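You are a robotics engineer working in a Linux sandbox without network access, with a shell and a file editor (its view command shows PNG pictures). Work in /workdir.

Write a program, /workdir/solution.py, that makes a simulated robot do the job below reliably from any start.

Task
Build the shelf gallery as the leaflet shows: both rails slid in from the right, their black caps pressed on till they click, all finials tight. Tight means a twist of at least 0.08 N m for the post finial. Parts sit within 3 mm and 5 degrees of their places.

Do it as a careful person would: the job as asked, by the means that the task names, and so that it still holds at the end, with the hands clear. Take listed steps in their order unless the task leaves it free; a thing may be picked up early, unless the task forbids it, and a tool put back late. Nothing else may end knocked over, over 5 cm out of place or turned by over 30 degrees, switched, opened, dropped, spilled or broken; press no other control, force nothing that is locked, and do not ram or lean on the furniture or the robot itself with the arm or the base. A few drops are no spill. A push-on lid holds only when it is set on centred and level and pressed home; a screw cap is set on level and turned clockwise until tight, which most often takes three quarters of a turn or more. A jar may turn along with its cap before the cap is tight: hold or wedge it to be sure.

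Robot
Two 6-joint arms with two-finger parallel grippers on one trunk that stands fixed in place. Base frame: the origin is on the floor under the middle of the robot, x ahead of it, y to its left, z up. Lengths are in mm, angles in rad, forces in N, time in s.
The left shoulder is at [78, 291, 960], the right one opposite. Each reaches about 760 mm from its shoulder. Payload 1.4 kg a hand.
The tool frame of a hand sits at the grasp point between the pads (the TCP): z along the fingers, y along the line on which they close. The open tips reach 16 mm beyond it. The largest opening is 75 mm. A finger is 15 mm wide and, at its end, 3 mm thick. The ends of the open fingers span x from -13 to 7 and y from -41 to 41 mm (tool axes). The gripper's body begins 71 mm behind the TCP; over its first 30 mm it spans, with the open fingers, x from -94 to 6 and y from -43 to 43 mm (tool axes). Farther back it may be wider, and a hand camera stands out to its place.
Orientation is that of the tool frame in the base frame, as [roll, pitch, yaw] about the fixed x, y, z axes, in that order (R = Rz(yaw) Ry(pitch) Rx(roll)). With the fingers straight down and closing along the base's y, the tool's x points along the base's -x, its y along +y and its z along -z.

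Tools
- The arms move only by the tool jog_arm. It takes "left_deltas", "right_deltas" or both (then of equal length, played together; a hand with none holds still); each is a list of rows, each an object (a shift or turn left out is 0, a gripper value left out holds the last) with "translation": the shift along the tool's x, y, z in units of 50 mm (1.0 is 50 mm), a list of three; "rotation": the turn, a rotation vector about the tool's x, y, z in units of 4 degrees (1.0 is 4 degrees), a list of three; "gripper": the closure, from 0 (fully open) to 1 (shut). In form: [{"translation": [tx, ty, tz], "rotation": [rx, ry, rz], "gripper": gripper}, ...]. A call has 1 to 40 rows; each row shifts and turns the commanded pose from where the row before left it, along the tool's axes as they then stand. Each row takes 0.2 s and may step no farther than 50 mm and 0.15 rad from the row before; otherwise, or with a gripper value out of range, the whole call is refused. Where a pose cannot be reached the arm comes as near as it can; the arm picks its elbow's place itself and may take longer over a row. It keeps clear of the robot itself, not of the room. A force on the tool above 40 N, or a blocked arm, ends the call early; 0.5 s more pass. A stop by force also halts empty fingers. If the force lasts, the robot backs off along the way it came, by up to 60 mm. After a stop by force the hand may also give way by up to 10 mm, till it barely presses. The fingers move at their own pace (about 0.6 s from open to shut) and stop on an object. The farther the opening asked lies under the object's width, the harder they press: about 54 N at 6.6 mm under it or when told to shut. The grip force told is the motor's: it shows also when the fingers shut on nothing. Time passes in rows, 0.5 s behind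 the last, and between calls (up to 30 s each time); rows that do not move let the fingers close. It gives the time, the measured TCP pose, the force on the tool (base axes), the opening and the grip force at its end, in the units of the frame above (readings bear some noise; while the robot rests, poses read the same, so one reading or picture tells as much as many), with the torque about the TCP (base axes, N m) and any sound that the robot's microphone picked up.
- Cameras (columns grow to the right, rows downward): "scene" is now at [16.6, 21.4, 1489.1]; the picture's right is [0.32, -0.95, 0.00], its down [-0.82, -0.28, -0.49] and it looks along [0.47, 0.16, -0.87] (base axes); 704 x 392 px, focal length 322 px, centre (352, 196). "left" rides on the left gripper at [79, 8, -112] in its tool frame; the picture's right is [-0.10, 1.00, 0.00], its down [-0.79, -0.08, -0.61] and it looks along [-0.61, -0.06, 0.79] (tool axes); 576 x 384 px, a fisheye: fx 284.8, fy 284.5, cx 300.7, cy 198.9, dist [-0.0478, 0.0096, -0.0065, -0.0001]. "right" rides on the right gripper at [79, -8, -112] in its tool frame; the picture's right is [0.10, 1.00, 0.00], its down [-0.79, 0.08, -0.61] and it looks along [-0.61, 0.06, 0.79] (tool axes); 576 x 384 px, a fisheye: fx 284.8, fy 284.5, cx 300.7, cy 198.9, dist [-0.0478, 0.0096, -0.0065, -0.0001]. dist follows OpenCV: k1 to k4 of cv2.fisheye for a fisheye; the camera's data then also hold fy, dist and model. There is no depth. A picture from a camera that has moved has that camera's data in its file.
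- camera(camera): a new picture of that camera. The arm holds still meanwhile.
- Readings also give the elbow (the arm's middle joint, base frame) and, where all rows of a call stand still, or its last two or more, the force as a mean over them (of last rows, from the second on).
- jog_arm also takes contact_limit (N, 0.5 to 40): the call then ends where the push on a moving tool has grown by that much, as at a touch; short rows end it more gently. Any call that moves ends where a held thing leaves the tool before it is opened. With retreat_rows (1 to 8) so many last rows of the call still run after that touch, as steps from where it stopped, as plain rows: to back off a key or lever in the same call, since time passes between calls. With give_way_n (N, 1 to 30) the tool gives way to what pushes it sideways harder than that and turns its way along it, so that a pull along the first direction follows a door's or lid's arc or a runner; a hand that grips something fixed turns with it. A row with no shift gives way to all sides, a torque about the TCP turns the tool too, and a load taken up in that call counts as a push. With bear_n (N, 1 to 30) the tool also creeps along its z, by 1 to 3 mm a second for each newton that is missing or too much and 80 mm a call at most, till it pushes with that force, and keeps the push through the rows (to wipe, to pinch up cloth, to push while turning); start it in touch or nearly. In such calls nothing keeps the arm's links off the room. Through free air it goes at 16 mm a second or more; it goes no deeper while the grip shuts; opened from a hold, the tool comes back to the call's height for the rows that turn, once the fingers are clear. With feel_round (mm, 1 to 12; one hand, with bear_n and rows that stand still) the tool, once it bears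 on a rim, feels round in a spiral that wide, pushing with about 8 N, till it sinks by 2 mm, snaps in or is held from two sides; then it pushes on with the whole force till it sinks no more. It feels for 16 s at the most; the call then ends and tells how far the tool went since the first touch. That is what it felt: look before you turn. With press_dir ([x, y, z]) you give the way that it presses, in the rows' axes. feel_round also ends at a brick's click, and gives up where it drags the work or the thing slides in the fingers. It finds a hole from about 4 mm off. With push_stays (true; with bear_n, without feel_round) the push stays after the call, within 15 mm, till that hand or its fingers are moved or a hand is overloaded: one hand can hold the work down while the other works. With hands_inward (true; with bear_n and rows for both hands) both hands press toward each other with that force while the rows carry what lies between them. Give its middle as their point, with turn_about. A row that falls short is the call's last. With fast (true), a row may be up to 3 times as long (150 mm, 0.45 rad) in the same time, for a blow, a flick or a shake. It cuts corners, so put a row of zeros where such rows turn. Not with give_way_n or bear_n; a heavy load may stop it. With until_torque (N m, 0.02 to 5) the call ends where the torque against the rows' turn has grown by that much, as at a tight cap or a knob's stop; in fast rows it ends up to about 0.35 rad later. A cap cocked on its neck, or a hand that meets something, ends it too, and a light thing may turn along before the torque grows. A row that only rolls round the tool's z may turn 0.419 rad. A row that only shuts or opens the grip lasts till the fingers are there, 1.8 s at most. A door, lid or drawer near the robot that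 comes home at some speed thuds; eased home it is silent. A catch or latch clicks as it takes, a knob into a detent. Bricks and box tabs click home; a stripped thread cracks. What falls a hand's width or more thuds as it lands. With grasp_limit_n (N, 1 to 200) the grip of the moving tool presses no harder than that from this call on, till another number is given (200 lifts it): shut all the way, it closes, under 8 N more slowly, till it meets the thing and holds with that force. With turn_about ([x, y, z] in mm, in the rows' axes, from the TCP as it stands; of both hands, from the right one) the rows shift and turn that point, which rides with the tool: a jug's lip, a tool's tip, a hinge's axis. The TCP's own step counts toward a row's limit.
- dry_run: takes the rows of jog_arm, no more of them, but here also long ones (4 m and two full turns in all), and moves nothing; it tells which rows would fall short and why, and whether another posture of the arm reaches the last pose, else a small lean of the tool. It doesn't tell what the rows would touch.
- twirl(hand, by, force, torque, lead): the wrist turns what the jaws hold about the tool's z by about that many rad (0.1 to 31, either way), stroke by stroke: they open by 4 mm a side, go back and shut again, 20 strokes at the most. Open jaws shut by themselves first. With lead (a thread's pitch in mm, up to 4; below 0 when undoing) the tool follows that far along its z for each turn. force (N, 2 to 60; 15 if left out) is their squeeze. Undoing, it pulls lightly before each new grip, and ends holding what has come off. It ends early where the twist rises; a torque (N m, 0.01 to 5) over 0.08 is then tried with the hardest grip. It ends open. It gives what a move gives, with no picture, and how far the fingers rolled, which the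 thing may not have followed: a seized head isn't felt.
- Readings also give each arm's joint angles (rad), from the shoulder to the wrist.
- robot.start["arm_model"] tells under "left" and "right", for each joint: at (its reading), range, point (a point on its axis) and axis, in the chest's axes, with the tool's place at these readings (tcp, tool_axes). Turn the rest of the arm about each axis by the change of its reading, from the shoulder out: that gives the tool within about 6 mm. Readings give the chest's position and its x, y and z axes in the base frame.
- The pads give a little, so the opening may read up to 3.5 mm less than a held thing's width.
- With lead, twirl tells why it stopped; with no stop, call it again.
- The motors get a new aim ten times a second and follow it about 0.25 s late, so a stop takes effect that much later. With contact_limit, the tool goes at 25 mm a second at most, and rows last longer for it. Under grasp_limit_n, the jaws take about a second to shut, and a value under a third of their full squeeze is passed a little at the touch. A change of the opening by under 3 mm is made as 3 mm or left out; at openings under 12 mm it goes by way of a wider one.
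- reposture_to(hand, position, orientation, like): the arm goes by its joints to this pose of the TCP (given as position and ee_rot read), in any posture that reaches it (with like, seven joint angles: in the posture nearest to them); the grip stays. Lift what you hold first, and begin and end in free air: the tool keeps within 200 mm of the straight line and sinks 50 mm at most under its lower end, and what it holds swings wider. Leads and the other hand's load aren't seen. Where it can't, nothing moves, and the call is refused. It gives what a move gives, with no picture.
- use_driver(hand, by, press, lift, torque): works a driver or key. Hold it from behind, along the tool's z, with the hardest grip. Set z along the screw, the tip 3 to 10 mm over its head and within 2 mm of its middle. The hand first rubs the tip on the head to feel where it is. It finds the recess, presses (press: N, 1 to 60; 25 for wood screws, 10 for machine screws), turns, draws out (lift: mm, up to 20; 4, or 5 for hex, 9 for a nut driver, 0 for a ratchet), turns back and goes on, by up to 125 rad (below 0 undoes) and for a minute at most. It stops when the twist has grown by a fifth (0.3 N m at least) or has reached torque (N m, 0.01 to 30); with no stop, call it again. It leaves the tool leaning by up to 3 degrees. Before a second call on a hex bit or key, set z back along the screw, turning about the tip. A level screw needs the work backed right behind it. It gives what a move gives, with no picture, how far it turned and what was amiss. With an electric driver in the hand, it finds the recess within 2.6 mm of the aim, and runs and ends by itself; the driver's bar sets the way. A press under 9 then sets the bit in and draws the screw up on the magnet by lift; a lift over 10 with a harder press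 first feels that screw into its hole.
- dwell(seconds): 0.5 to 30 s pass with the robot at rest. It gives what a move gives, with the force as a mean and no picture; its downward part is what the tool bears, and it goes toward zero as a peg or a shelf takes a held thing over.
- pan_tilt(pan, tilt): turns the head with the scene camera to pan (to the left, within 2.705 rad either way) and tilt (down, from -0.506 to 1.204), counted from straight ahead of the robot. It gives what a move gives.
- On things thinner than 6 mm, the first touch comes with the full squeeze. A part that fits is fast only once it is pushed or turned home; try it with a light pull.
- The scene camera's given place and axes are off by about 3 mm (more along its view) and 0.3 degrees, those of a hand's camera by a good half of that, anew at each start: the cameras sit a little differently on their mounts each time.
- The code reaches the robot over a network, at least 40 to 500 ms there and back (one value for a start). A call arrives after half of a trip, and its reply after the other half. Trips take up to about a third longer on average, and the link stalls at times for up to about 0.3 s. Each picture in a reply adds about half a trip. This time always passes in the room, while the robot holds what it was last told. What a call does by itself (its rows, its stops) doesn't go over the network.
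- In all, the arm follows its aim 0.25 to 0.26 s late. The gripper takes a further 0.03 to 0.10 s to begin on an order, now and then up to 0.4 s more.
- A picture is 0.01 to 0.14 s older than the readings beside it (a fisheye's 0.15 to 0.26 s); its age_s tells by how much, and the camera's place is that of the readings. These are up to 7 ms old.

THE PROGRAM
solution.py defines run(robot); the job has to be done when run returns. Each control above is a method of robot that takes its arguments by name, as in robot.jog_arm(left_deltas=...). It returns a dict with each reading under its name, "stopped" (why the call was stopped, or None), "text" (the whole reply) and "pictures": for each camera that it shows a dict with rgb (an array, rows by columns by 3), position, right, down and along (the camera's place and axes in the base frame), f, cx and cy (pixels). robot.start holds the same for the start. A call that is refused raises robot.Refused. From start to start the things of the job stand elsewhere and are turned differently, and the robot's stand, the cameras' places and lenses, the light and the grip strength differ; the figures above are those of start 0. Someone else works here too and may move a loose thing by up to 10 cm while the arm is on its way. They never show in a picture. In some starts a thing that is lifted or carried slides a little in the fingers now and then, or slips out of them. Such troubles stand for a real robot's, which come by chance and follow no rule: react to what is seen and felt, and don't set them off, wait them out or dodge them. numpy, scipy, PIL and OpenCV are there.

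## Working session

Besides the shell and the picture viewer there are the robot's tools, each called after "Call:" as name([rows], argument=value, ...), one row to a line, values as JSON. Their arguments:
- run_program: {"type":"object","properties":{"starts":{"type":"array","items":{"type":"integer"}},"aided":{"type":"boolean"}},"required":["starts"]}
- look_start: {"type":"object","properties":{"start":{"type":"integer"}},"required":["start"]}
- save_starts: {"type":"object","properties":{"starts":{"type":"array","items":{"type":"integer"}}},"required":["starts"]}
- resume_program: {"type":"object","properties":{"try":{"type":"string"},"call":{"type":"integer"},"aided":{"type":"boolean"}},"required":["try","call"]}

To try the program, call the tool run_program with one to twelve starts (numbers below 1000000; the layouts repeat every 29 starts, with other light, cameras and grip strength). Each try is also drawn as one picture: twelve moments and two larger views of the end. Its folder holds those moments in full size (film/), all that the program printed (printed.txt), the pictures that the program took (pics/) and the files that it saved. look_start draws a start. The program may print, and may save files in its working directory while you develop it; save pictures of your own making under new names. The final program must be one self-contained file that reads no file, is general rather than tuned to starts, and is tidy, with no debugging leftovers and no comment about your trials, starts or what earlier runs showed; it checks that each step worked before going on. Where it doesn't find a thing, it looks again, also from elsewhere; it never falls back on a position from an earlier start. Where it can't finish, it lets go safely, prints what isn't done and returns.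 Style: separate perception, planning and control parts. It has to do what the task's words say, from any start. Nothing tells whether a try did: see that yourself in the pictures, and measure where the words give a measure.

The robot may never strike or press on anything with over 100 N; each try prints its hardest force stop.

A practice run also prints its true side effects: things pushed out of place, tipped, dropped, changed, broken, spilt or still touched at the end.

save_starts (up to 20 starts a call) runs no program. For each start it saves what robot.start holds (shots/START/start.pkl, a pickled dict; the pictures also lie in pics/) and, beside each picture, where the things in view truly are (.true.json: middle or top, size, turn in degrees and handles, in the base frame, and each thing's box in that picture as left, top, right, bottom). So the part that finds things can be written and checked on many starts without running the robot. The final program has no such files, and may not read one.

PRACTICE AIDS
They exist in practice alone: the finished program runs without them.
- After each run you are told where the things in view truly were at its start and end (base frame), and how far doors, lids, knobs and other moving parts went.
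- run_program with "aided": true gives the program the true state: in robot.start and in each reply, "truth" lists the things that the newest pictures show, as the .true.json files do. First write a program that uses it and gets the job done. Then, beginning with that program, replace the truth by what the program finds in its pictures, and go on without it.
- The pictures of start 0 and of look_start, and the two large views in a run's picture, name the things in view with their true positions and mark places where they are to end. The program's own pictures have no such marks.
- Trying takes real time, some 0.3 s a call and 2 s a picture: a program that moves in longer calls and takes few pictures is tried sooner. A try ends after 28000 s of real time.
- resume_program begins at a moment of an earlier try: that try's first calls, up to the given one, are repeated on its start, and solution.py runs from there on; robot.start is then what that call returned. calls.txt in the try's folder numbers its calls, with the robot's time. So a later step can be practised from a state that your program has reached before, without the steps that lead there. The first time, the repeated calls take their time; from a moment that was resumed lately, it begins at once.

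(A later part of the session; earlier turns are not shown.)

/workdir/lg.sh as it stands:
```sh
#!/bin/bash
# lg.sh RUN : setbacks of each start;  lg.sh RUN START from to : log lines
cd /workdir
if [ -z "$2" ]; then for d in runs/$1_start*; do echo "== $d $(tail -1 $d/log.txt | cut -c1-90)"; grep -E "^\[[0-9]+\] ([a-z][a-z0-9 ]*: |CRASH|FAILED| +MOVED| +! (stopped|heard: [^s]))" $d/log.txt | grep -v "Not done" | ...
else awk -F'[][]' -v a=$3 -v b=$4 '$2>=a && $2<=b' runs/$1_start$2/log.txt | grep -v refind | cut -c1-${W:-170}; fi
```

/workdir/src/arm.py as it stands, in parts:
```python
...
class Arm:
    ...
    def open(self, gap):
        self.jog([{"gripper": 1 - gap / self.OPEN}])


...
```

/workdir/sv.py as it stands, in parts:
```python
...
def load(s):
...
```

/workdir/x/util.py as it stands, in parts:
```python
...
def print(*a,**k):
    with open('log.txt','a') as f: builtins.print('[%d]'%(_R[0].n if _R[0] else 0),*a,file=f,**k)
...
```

```bash
cd /workdir && ./lg.sh 063
```

```text
== runs/063_start149 [1616] The shelf gallery is built.
== runs/063_start150 [1902] The shelf gallery is built.
[40] gathering: the finial is not where it was
[491]    MOVED cap 7.6 [-0.5 -1.6 -7.4  0.5  0.   0. ]
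== runs/063_start151 [1552] The shelf gallery is built.
[393] cap of the lower rail: the cap lies otherwise than thought
== runs/063_start153 [1564] The shelf gallery is built.
== runs/063_start155 [1451] The shelf gallery is built.
[1139]    ! stopped in row 10 (right hand): the held thing left the tool; the commanded pose is now the measured one
[1141] finial 1: the finial slipped out of the fingers
== runs/063_start157 [1573] The shelf gallery is built.
[40] gathering: the finial is not where it was
[142]    MOVED post 15.1 [ -1.2  -0.2 -14.8   0.2  -2.   -0. ]
== runs/063_start199 [1866] The shelf gallery is built.
[92]    MOVED post 13.8 [ -0.1   4.2 -13.1  -0.2   0.1  -0.1]
[177] post 5: the post lies otherwise than thought
[617]    ! stopped in row 14 (right hand): the held thing left the tool; the commanded pose is now the measured one
[619] finial 1: the finial slipped out of the fingers
```

View /workdir/runs/063_start150/film.png

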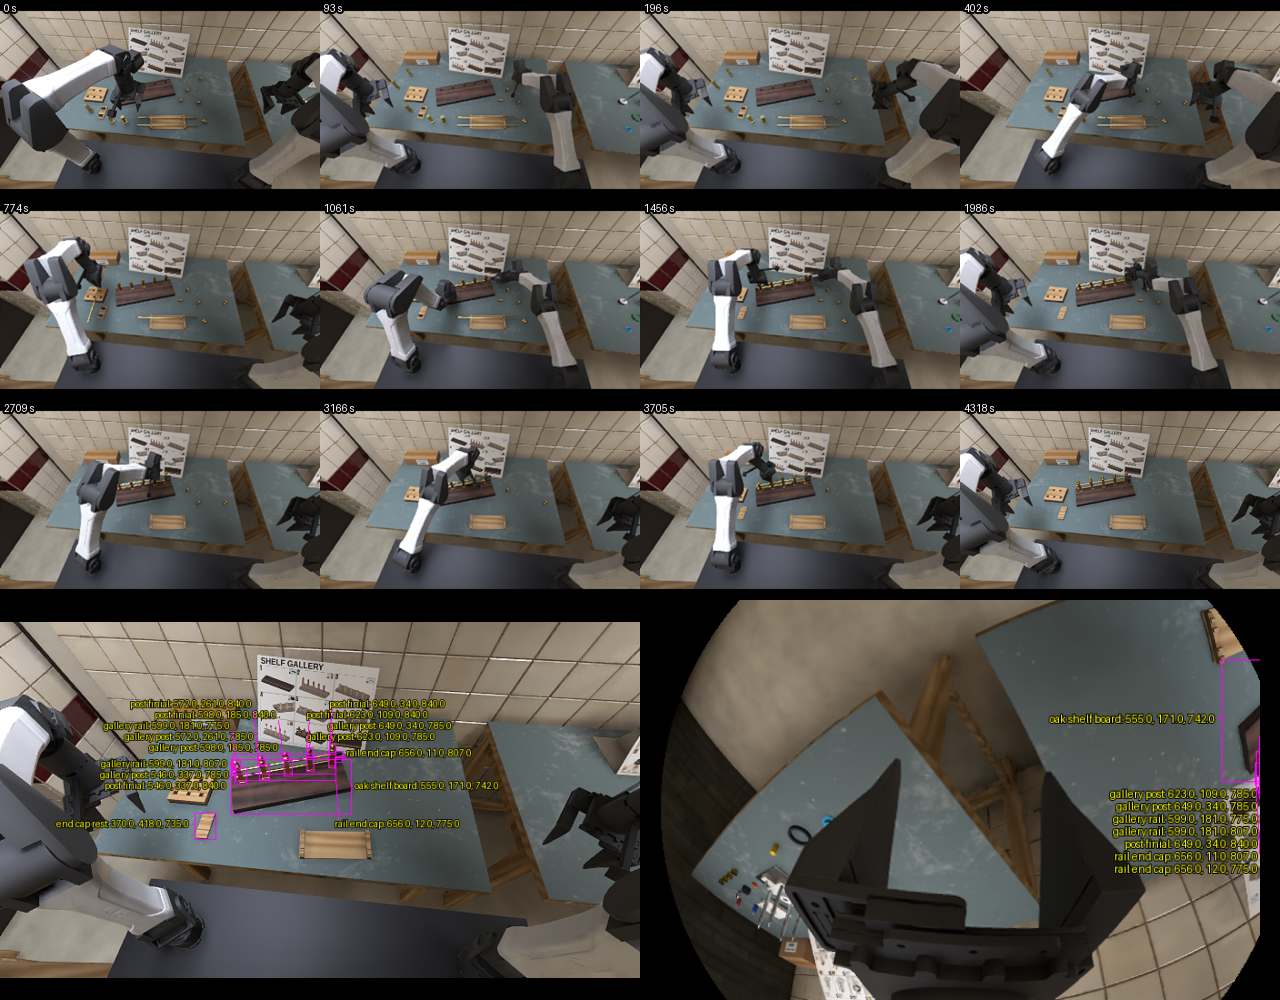

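```bash
cd /workdir && ls runs/063_start150 | head -20; ls runs/063_start150/film; ls v | head -80
```

```text
calls.txt
ck_118.pkl
ck_1236.pkl
ck_1463.pkl
ck_1689.pkl
ck_1884.pkl
ck_213.pkl
ck_245.pkl
ck_275.pkl
ck_307.pkl
ck_338.pkl
ck_36.pkl
ck_371.pkl
ck_464.pkl
ck_542.pkl
ck_630.pkl
ck_708.pkl
ck_981.pkl
film
film.png
00_0s.png
01_93s.png
02_196s.png
03_402s.png
04_774s.png
05_1061s.png
06_1456s.png
07_1986s.png
08_2709s.png
09_3166s.png
10_3705s.png
11_4318s.png
a.png
b.png
c.png
chk.png
col.pkl
dry_cap.txt
dry_finial.txt
dry_post.txt
dry_rail.txt
fit2.pkl
fit8.pkl
m0.png
m1.png
o1
o2
```

```bash
cd /workdir && cat > t_leaf.py <<'E'
import glob,json,numpy as np,cv2,sys
from PIL import Image
out=[]
for run,c in (('runs/063_start150',(557,171,109)),('runs/063_start149',(503,129,-68))):
    yaw=np.radians(c[2]); d=np.array([np.cos(yaw),np.sin(yaw),0]); 
    if d[1]>0: d=-d
    n=np.array([-d[1],d[0],0])
    if n[0]<0:n=-n
    ctr=np.array([c[0],c[1],730.])+n*185
    up=n*np.sin(np.radians(38))+np.array([0,0,np.cos(np.radians(38))])
    best=[]
    for j in sorted(glob.glob(run+'/pics/*.json')):
        m=json.load(open(j))
        if 'position' not in m: continue
        p=np.array(m['position']);a=np.array(m['along'])
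        t=ctr+up*150-p; dist=np.linalg.norm(t); cosang=t@a/dist
        nn=np.cross(d,up); face=abs(t@nn)/dist
        best.append((cosang**2*face/dist*m['f'],j,m))
    best.sort(key=lambda b:-b[0])
    for s,j,m in best[:1]:
        im=np.array(Image.open(j.replace('.json','.png')).convert('RGB'))
        u,v=np.meshgrid(np.linspace(-280,280,900),np.linspace(360,-30,620))
        P=ctr+u[...,None]*d+v[...,None]*up-np.array(m['position'])
        x,y,z=P@np.array(m['right']),P@np.array(m['down']),P@np.array(m['along'])
        if m.get('dist') is not None and 'fish' in str(m.get('model')):
            r=np.hypot(x,y);th=np.arctan2(r,z);k=m['dist'];td=th*(1+k[0]*th**2+k[1]*th**4+k[2]*th**6+k[3]*th**8)
            X=m['f']*td*x/r+m['cx'];Y=m['f']*td*y/r+m['cy']
        else:
            X=m['f']*x/z+m['cx'];Y=m['f']*y/z+m['cy']
        out.append(cv2.remap(im,X.astype('f4'),Y.astype('f4'),cv2.INTER_CUBIC));print(j,s)
Image.fromarray(np.hstack(out)).save('v/a.png')
E
python t_leaf.py
```

```text
runs/063_start150/pics/336_left.json 0.596451528742426
runs/063_start149/pics/907_left.json 0.48384258876347025
```

View /workdir/v/a.png

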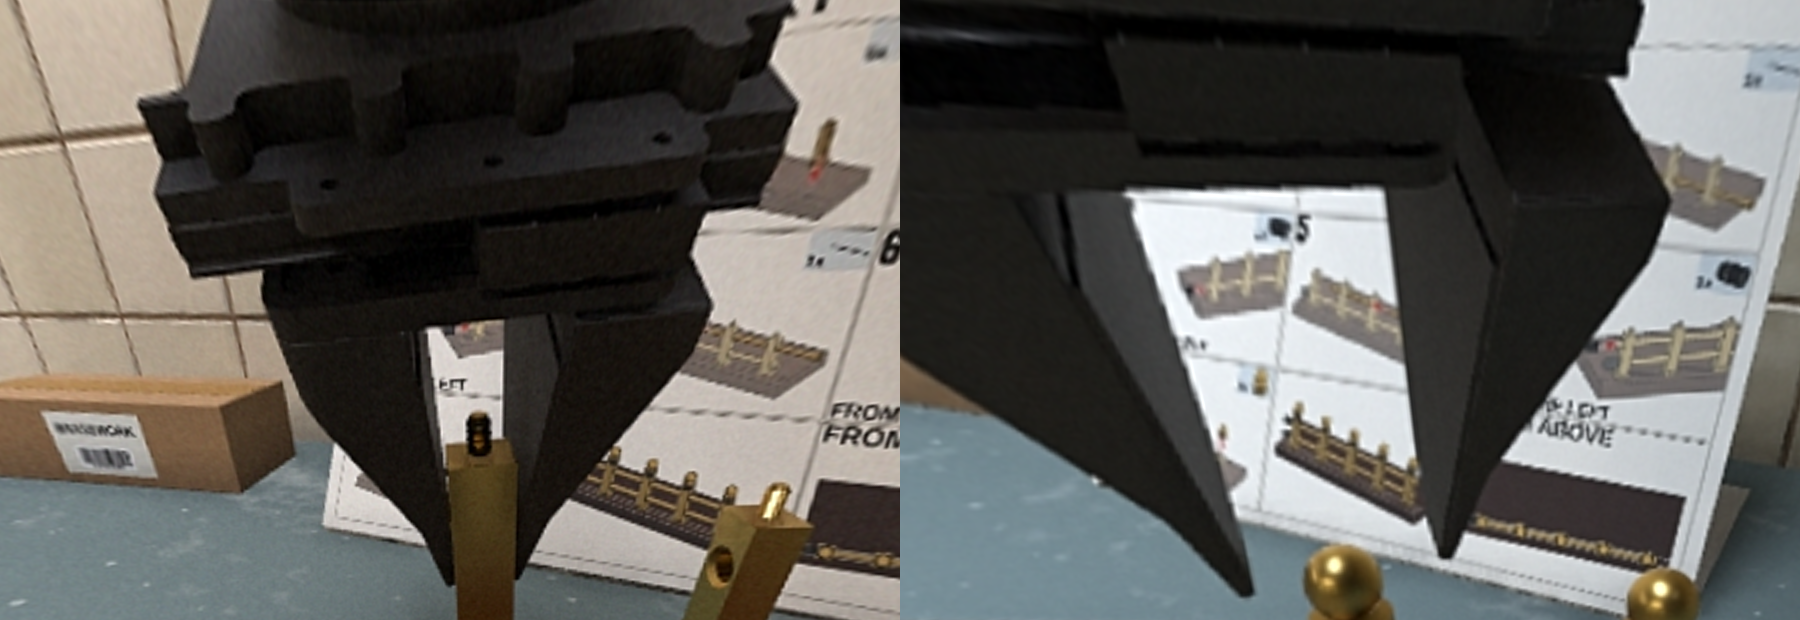

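```bash
cd /workdir && cat src/job.py src/fitting.py
```

```text
# ----------------------------------------------------------------------------
# The job: the leaflet's steps in their order, and getting over setbacks
# ----------------------------------------------------------------------------
class Job(Fitter):
    TRIES = 10

    @property
    def troubles(self):
        """Besides setbacks: calls that the robot refuses, and sums that fail on what a view shows."""
        return Setback, self.robot.Refused, ValueError, IndexError, ArithmeticError, cv2.error

    def steps(self):
        """Posts and finials go on from the end that is harder to reach."""
        def reach(seat):
            return min(np.linalg.norm((self.board.pose @ seat.pose)[:3, 3] - base) for base in ARM_BASE.values())

        order = -1 if self.board is not None and reach(POST_SEATS[-1]) > reach(POST_SEATS[0]) else 1
        return POST_SEATS[::order] + [RAIL_SEATS[0], CAP_SEATS[0], RAIL_SEATS[1], CAP_SEATS[1]] + FINIAL_SEATS[::order]

    def persist(self, name, step):
        """Works at a step, looking again where something is astray, till it is done. Returns whether it is."""
        trouble, self.shunned = None, []
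        for tried in range(self.TRIES):
            try:
                if trouble is not None:
                    self.recover(trouble, tried)
                step()
                return True
            except self.troubles as setback:
                print("%s: %s" % (name, setback))
                trouble = setback
        return False

    def gather(self):
        """Draws nearer the parts that are hard to reach, or will be once the gallery stands."""
        for arm in self.arms.values():
            self.put_down(arm)
        far = [t for t in self.things if t.kind in CATCH_POINTS and not self.within_reach(t)]
        if sum(self.haul(part) for part in far):
            self.survey()

    def finish(self, seat):
        fit = {POST: self.fit_post, RAIL: self.fit_rail, CAP: self.fit_cap, FINIAL: self.fit_finial}[seat.kind]
        done = self.persist(seat.name, lambda: seat in self.fast or fit(seat))
        if done:
            self.fast.add(seat)
        return done

    def check_rails(self):
        """The capped rails can still slide a little, so they are pushed home till both are seen to be there."""
        for _ in range(3):
            if not any([self.push_home(seat, 1.2) for seat in RAIL_SEATS]):
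                return

    def clear(self, arm):
        """Takes the load off a hand; an empty one is drawn back from what it touches."""
        if arm.held is not None and arm.empty():
            part, arm.held = arm.held, None
            self.place(part, None if part.seat is None else max(part.seat.out(inverse(self.board.pose) @ part.pose), 0))
        arm.relax()
        if arm.held is None:
            if not arm.empty():
                arm.open(min(arm.gap + FINGER_ROOM, arm.OPEN))
            if self.room(arm).hand_clearance(arm.pose[None], arm.gap)[0] < 15:
                arm.move(plan_standoff(self.room(arm), arm.pose, arm.gap), 0.25)

    def put_down(self, arm):
        """Lays the part in the hand, if any, on a free spot."""
        for T, stance in resting_places(arm.held, self.things, self.clutter, self.area) if arm.held else ():
            with contextlib.suppress(Setback):
                return self.rest(arm, T, stance)

    def recover(self, trouble, tried):
        """Frees the hands. A part in the hand gets a second go before it is put down and taken anew."""
        for arm in self.arms.values():
            self.shunned.append(arm.pose)
            self.clear(arm)
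        holders = [arm for arm in self.arms.values() if arm.held is not None]
        if holders and tried % 2 == 0:
            self.put_down(holders[0])
        if isinstance(trouble, Astray) or tried > 1:
            self.survey()

    def work(self):
        for _ in range(3):
            with contextlib.suppress(*self.troubles):
                self.survey()
                break
        if self.clutter is not None:
            self.persist("gathering", self.gather)
            if all(self.finish(seat) for seat in self.steps()) and not self.persist("rails", self.check_rails):
                self.fast -= set(RAIL_SEATS)

    def stand_back(self):
        for step, arm in itertools.product((self.clear, self.put_down, self.park), self.arms.values()):
            with contextlib.suppress(*self.troubles):
                step(arm)


def run(robot):
    job = Job(robot)
    job.work()
    if job.clutter is not None:
        job.stand_back()
    missing = [seat.name for seat in job.steps() if seat not in job.fast]
    print("Not done: " + ", ".join(missing) if missing else "The shelf gallery is built.")


# ----------------------------------------------------------------------------
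# Control: fitting each kind of part
# ----------------------------------------------------------------------------
CAP_FORCES = (6, 14, 17, 20, 23)
FINIAL_GRIP, FINIAL_TWIST = 35.0, 0.14
SEATED = 2.0


class Fitter(Handler):
    """A `frame` is the board's pose as one arm finds it."""

    def fit_post(self, seat):
        """The tenon's corner goes in first, is drawn into the socket's corner, and the post is then set upright."""
        frame, post = self.board.pose, self.seated(seat)
        if post is not None and seat.out(post.local) < SEATED and not seat.spin(post.local):
            return
        arm = self.fetch(seat, lambda room: rate_grasps(room, GRASPS[POST], [frame @ seat.pose]))
        post, home = arm.held, seat.at(0, self.best_spin(arm, seat, (0, math.pi), (0, 40)))

        def tool(corner, tilt, inset, height):
            R = rot_exp(np.cross(UP, unit(corner)) * math.radians(tilt))
            return frame @ home @ pose(R, corner * (6.1 - inset) + UP * (TENON + height) - R @ corner * 5.7) @ inverse(post.local)

        corners = vec((1, 1, 0), (1, -1, 0), (-1, 1, 0), (-1, -1, 0))
        stages = [np.array([tool(c, 8, 3.5, height) for c in corners]) for height in (0, 25)]
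        corner = corners[rate_tools(self.room(arm, alone=True), stages, arm.gap, 0.0).argmin()]
        self.travel(arm, tool(corner, 8, 3.5, 25))
        arm.settle(tool(corner, 8, 3.5, 9), 1.5, 2, pace=0.25)
        frame = self.gauge(arm, apply(frame @ home, [UP * (TENON + h) for h in (2, 14, 35)]), UP, 1.4)
        inward, foot = (frame @ home)[:3, :3] @ unit(corner), apply(frame @ home, UP * TENON)
        with self.entering(arm, seat):
            arm.settle(tool(corner, 8, 3.5, 3), 1.0, 4)
            arm.press(Push(tool(corner, 8, 3.5, -1), -3 * UP, foot), Push(tool(corner, 8, 0, -3), 3 * inward - 3 * UP, foot),
                      Push(tool(corner, 0, 0.4, -8), inward - 3 * UP, foot), pause=4)
            print('   post in', d6(frame @ home, post.pose))  # DEV
            if seat.out(inverse(frame) @ post.pose) > TENON - 3:
                arm.feel(Push(tool(corner, 0, 0.4, -3), -3 * UP, foot), 5.0)
            arm.press(*[Push(tool(corner, 0, 0.4, -TENON), -force * UP, foot) for force in (8, 2)], pause=2)
            print('   post', d6(frame @ home, post.pose))  # DEV
            if seat.out(inverse(frame) @ post.pose) > 8:
                raise Setback("the post did not go into its socket")
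        self.let_go(arm, POST_WIDTH + FINGER_ROOM, 0.0)
        if self.inspect(arm, post) > SEATED:
            raise Setback("the post stands proud of its socket")

    def fit_rail(self, seat):
        """A hand threads the rail through the first posts, lets go, and pushes it home by its head."""
        arm = None if self.seated(seat) else self.thread_rail(seat)
        for _ in range(4):
            arm = self.push_home(seat, SEATED, arm)
            if arm is None:
                return
        raise Setback("the rail does not go home")

    def push_home(self, seat, tolerance, observer=None):
        """Pushes on a rail's head if it is seen to stand out by more than the tolerance; returns the arm that did."""
        rail = self.seated(seat)
        nearest = min(self.arms.values(), key=lambda arm: np.linalg.norm(rail.pose[:3, 3] - ARM_BASE[arm.side]))
        out = self.inspect(observer or nearest, rail)
        if out < tolerance:
            return None
        stages = [left for left in (150, 75) if left < out - 20] + [0]
        arm, pushes = self.poise(rail, [out] + stages)
        for start, end, left in zip(pushes, pushes[1:], stages):
            self.slide(arm, start.tool, end.tool)
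            self.place(rail, left)
        arm.press(pushes[-1].times(4))
        arm.relax()
        arm.move(shifted(arm.pose, -12 * pushes[-1].wrench[:3]), 0.3)
        arm.move(plan_standoff(self.room(arm), arm.pose, arm.gap), 0.3)
        return arm

    def thread_rail(self, seat):
        """Two posts bear the rail when it is let go; beyond them it finds the holes better by itself."""
        frame, before_post = self.board.pose, RAIL_LENGTH - RAIL_HEAD
        stages = (before_post + 10, before_post - 151)
        arm = self.fetch(seat, lambda room: rate_grasps(room, GRASPS[RAIL], [frame @ seat.at(out) for out in stages]))
        rail, spin = arm.held, self.best_spin(arm, seat, np.radians(ALL_ROUND), stages)

        def tool(out):
            return frame @ seat.at(out, spin) @ inverse(rail.local)

        self.travel(arm, tool(before_post + 30))
        arm.settle(tool(before_post + 14), 1.5, 2, pace=0.25)
        frame = self.gauge(arm, apply(frame @ seat.pose, [UP * (RAIL_HEAD - d) for d in (2, 14, 40)]), frame[:3, 0])
        self.make_way(arm, [tool(out) for out in np.linspace(*stages, 6)])
        with self.entering(arm, seat):
            arm.settle(tool(before_post + 4), 1.0, 4)
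            self.slide(arm, tool(before_post + 4), tool(stages[1]))
            holes = apply(frame @ seat.pose, [UP * (RAIL_HEAD + d) for d in (-20, 8, 88)])
            frame = self.gauge(arm, holes, frame[:3, 0], 2.5)
            print('   threaded', apply(inverse(rail.pose) @ frame @ seat.pose, [UP * (RAIL_HEAD + d) for d in (8, 88)]))  # DEV
            if np.abs(apply(inverse(rail.pose) @ frame @ seat.pose, [UP * (RAIL_HEAD + d) for d in (8, 88)])[:, :2]).max() > 7:
                raise Astray("the rail missed a post's hole")
        self.let_go(arm, 26.0, seat.out(inverse(frame) @ rail.pose))
        return arm

    def slide(self, arm, start, end):
        """Pushes a rail along in steps too short to move the board; where it sticks, eases off and feels round."""
        way = unit((end - start)[:3, 3])
        for share in np.linspace(0, 1, int(pose_gap(start, end)[0] / 12) + 2)[1:]:
            T = blend(start, end, share)
            for radius in (2.0, 4.0, 6.0, None):
                arm.press(Push(T, 0.4 * way), pace=0.25)
                lag = (T - arm.pose)[:3, 3] @ way
                if lag < 7:
                    break
                print('   slide', d6(T, arm.pose), 'lag %.1f' % lag, arm.force, share)  # DEV
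                if radius is None:
                    raise Astray("the rail does not slide")
                arm.move(shifted(T, -(lag + 8) * way), 0.25)
                arm.feel(Push(shifted(T, -lag * way), 0.7 * way), radius)
            arm.trim(shifted(T, -lag * way))

    def poise(self, rail, outs):
        """Brings the shut fingers of the handier arm behind a rail's head.

        Returns that arm, and pushes of 1 N on the head with the rail so far out."""
        way = self.board.pose[:3, :3] @ -rail.seat.way
        heads = [(self.board.pose @ rail.seat.at(out))[:3, 3] - UP * out / 80 for out in [outs[0] + 12] + outs]
        plans = [(*plan_prod(self.room(arm, [rail], alone=True), heads, way, 6.0), arm) for arm in self.arms.values()]
        cost, tools, arm = min(plans, key=lambda plan: plan[0])
        if not np.isfinite(cost):
            raise Setback("no way to push on the rail's head")
        self.make_way(arm, tools)
        self.travel(arm, plan_standoff(self.room(arm, alone=True), tools[0], 0.0), 0.0)
        believed = self.board.pose
        local = self.gauge(arm, np.array(heads[1:2])) @ inverse(believed)
        arm.settle(local @ tools[0], 1.0, 4, pace=0.25)
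        return arm, [Push(local @ T, way, apply(local, head)) for T, head in zip(tools[1:], heads[1:])]

    @contextlib.contextmanager
    def holding(self, arm, rail):
        """While the arm grips a seated rail. Yields a push of 1 N that keeps it home and bears down on it a little."""
        way, gap = self.board.pose[:3, :3] @ -rail.seat.way, RAIL_WIDTH + FINGER_ROOM
        T = plan_hold(self.room(arm, [rail]), rail, CAP_FORCES[1] * way)
        if T is None:
            raise Setback("no way to hold the rail")
        grasp = inverse(rail.pose) @ T
        self.travel(arm, plan_standoff(self.room(arm, alone=True), T, gap), gap)
        found = self.gauge(arm, apply(rail.pose, [UP * grasp[2, 3]])) @ rail.local
        arm.settle(found @ grasp, 1.0, 4, pace=0.25)
        try:
            arm.grip()
            print('   hold', grasp[2, 3], 'lean %.0f' % math.degrees(math.acos(-T[2, 2])), d6(found @ grasp, arm.pose), arm.gap)  # DEV
            if abs(arm.gap - RAIL_WIDTH) > 2.5:
                raise Setback("the fingers missed the rail")
            yield Push(found @ grasp, way - 0.25 * UP, apply(found, UP * grasp[2, 3]))
        finally:
            self.let_go(arm, gap)

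    def fit_cap(self, seat):
        """One hand slips the cap over the rail's tip and presses till it snaps, while the other holds the rail."""
        frame, rail = self.board.pose, self.seated(RAIL_SEATS[CAP_SEATS.index(seat)])
        way, stages = frame[:3, :3] @ seat.way, (0, CAP_DEPTH + 20)
        arm = self.fetch(seat, lambda room: rate_pressing(room, GRASPS[CAP], [frame @ seat.at(out) for out in stages],
                                                          -CAP_FORCES[1] * way), ["left" if way[1] > 0 else "right"])
        cap, spin = arm.held, self.best_spin(arm, seat, np.radians(ALL_ROUND), stages, -CAP_FORCES[1] * way)

        def tool(out):
            return frame @ seat.at(out, spin) @ inverse(cap.local)

        def over_tip():
            return seat.out(inverse(frame) @ cap.pose) < CAP_DEPTH - 5

        self.travel(arm, tool(CAP_DEPTH + 20))
        arm.settle(tool(CAP_DEPTH + 9), 1.5, 2, pace=0.25)
        frame = self.gauge(arm, apply(frame @ seat.pose, np.vstack([ring(3, CAP_DEPTH + d, 3) for d in (1, 8)])), way)
        with self.holding(arm.partner, rail) as backing:
            arm.partner.press(backing.times(3))
            with self.entering(arm, seat):
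                arm.settle(tool(CAP_DEPTH + 3), 0.6, 6)
                arm.press(Push(tool(6), -0.3 * way), pace=0.1)
                print('   slipped on', d6(tool(0), arm.pose), over_tip(), 'backing', d6(backing.tool, arm.partner.pose))  # DEV
                if not over_tip():
                    arm.feel(Push(tool(CAP_DEPTH - 3), -way), 5.0)
                    arm.press(Push(tool(3), -way))
                if not over_tip():
                    raise Setback("the cap does not go over the rail's tip")
                self.squeeze(arm, Push(tool(0), -way, apply(frame @ seat.pose, UP * CAP_DEPTH)), backing)
            self.fast.add(seat)
            self.let_go(arm, 30.0, 0.0)

    def squeeze(self, arm, pressing, backing):
        """Presses ever harder, against the other hand, till a snap is heard."""
        backer, snaps, trouble = arm.partner, arm.snaps, "the cap did not snap on"
        try:
            for wanted in CAP_FORCES:
                force = min(wanted, arm.strongest(pressing))
                counter = min(wanted + 3, backer.strongest(backing) * wanted / min(wanted, CAP_FORCES[1]))
                arm.press_against(pressing.times(force), backing.times(counter))
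                print('   pressed %.1f %.1f' % (force, counter), (arm.pose - pressing.tool)[:3, 3] @ self.board.pose[:3, :3], (backer.pose - backing.tool)[:3, 3] @ self.board.pose[:3, :3], arm.force @ self.board.pose[:3, :3], backer.force @ self.board.pose[:3, :3])  # DEV
                if force < wanted and arm.snaps == snaps:
                    arm.bear(pressing.wrench[:3], wanted)
                    print('   borne', wanted, (arm.pose - pressing.tool)[:3, 3] @ self.board.pose[:3, :3], (backer.pose - backing.tool)[:3, 3] @ self.board.pose[:3, :3], arm.force @ self.board.pose[:3, :3], backer.force @ self.board.pose[:3, :3])  # DEV
                if arm.snaps > snaps or pose_gap(backer.pose, backing.tool)[0] > 20:
                    break
            for share in (0.6, 0.3, 0):
                arm.press_against(pressing.times(share * force), backing.times(share * (counter - 3) + 3))
        except Setback as setback:
            trouble = str(setback)
        if arm.snaps == snaps:
            raise Setback(trouble)

    def fit_finial(self, seat):
        """The finial is set on its stud, screwed down in strokes, and tried again once it is seen to be down."""
        if self.seated(seat) is None:
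            self.set_on_stud(seat)
        finial, post = self.seated(seat), self.seated(POST_SEATS[FINIAL_SEATS.index(seat)])
        rooms = {side: self.room(arm, [finial, post], alone=True) for side, arm in self.arms.items()}
        side, stroke = plan_stroke(rooms, self.board.pose @ seat.pose)
        if side is None:
            raise Setback("no way to turn the finial")
        arm = self.arms[side]
        print('   stroke', side, 8 * len(stroke) - 8, 'lean %.0f' % math.degrees(math.acos(-stroke[0][2, 2])))  # DEV
        self.screw(arm, finial, stroke)
        if self.inspect(arm, finial) > SEATED:
            raise Setback("the finial is not down on its post")

    def set_on_stud(self, seat):
        """The finial first touches the stud's top off centre: it is over the stud once it comes to rest lower than that."""
        frame, stages, top = self.board.pose, (THREAD_LENGTH, 35), STUD_TOP - POST_TOP
        arm = self.fetch(seat, lambda room: rate_grasps(room, GRASPS[FINIAL], [frame @ seat.at(THREAD_LENGTH)]))
        finial, spin = arm.held, self.best_spin(arm, seat, np.radians(ALL_ROUND), stages)

        def tool(out, aside=0.0):
            T = frame @ seat.at(out, spin) @ inverse(finial.local)
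            return shifted(T, aside * unit(np.cross(UP, T[:3, :3] @ arm.model.mount[:3, 3])))

        def bearing(aside=0.0):
            return Push(tool(THREAD_LENGTH - 1.5, aside), -1.5 * UP, apply(frame @ seat.pose, 8 * UP))

        def lower(aside=0.0):
            arm.move(shifted(arm.pose, UP * max((tool(14) - arm.pose)[2, 3], 0)), 0.25)
            arm.settle(tool(12.5, aside), 0.7, 5)
            arm.press(bearing(aside), pace=0.15, pause=3)

        self.travel(arm, tool(35))
        arm.settle(tool(16), 1.5, 2, pace=0.25)
        points = apply(frame @ seat.pose, np.vstack([ring(5, h, 3) for h in (7, 14)]))
        frame = self.gauge(arm, points, UP)
        with self.entering(arm, seat):
            lower(5.0)
            on_top, too_high = arm.pose[2, 3], seat.out(inverse(frame) @ finial.pose) - top
            print('   on top', too_high)  # DEV
            self.mend_depth(arm, too_high)
            for attempt in range(4):
                lower()
                if on_top - arm.pose[2, 3] < 1.3 and attempt:
                    arm.feel(bearing(), 2.5 + 1.5 * attempt)
                sunk, on_top = on_top - arm.pose[2, 3], max(on_top, arm.pose[2, 3])
                frame = self.gauge(arm, points, UP)
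                off = (inverse(frame @ seat.pose) @ finial.pose)[:3, 3]
                print('   set on', off, 'sunk %.1f' % sunk)  # DEV
                if 1.3 < sunk < 5.5 and np.hypot(*off[:2]) < 4.5:
                    break
            else:
                raise Setback("the finial does not go over its stud")
        self.let_go(arm, FINIAL_WIDTH + FINGER_ROOM, THREAD_LENGTH)

    @staticmethod
    def mend_depth(arm, too_high):
        """A touch has shown the held part lower than believed. Much of that is put down to its distance from the camera."""
        sight = unit(arm.held.middle - (arm.pose @ arm.model.mount)[:3, 3])
        arm.held.pose = shifted(arm.held.pose, sight * (too_high - np.clip(too_high, -1.5, 1.5)) / max(-sight[2], 0.6))

    def screw(self, arm, finial, stroke):
        """Turns a finial down its thread, and on till two strokes in a row end at once at the twist that counts as tight.

        The grip is so light that the fingers slip before the thread comes to harm."""
        seat, gap = finial.seat, FINIAL_WIDTH + FINGER_ROOM
        tools = self.board.pose @ seat.pose @ stroke
        self.make_way(arm, tools)
        self.travel(arm, plan_standoff(self.room(arm, alone=True), tools[0], gap), gap)
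        centre = self.gauge(arm, apply(self.board.pose @ seat.pose, [10 * UP])) @ seat.pose
        tools, axis = centre @ stroke, apply(centre, 10 * UP)
        tools = tools[joint_margin(arm.model.rough_joints(tools)) > 0.01]
        if len(tools) < 2:
            raise Setback("no way to turn the finial")
        step = pose_gap(tools[0], tools[1])[1] / (2 * math.pi)
        turns, needed, stops = 0.0, max(seat.out(finial.local), 0) / THREAD_PITCH + 0.1, 0
        while stops < 2:
            if turns > needed + 4:
                raise Astray("the finial does not get tight")
            off = arm.settle(tools[0], 1.0, 4, pace=0.25)
            if 6 < off < 13 and len(tools) > 3:
                print('   shortened', off, len(tools), np.degrees(arm.q))  # DEV
                tools = tools[len(tools) // 5 + 1:]
                off = arm.settle(tools[0], 1.0, 4, pace=0.25)
            if off > 6:
                raise Astray("the fingers are held off the finial")
            before = d6(tools[0], arm.pose)[:3]  # DEV
            arm.grip(FINIAL_GRIP if turns < needed + 2 else 200.0)
            if abs(arm.gap - FINIAL_WIDTH) > 3.5:
                raise Astray("the fingers missed the finial")
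            after = d6(tools[0], arm.pose)[:3]  # DEV
            pushes = [Push(T, -1.5 * UP * (turns < 1), axis) for T in tools[1:]]
            if turns < needed - step:
                stopped = arm.turn(pushes[:math.ceil((needed - turns) / step)])
            else:
                stopped = arm.turn(pushes, until_torque=FINIAL_TWIST)
            reached = np.argmin([pose_gap(T, arm.pose)[1] for T in tools])
            turns, stops = turns + max(reached, 1) * step, (stops + 1) * (stopped and reached <= 4)
            if turns > needed - step or turns < 0.5 or off > 3: print('   turned %.2f' % turns, stopped, before, after, d6(tools[reached], arm.pose)[:3], arm.gap, arm.reply[arm.side + '_torque'])  # DEV
            self.place(finial, max(needed - turns, 0) * THREAD_PITCH)
            arm.relax()
            arm.open(gap)
            if stops < 2:
                arm.glide([arm.aim_for(arm.joints_for(T)) for T in tools[reached::-1]])
        arm.move(plan_standoff(self.room(arm), arm.pose, gap), 0.25)
```

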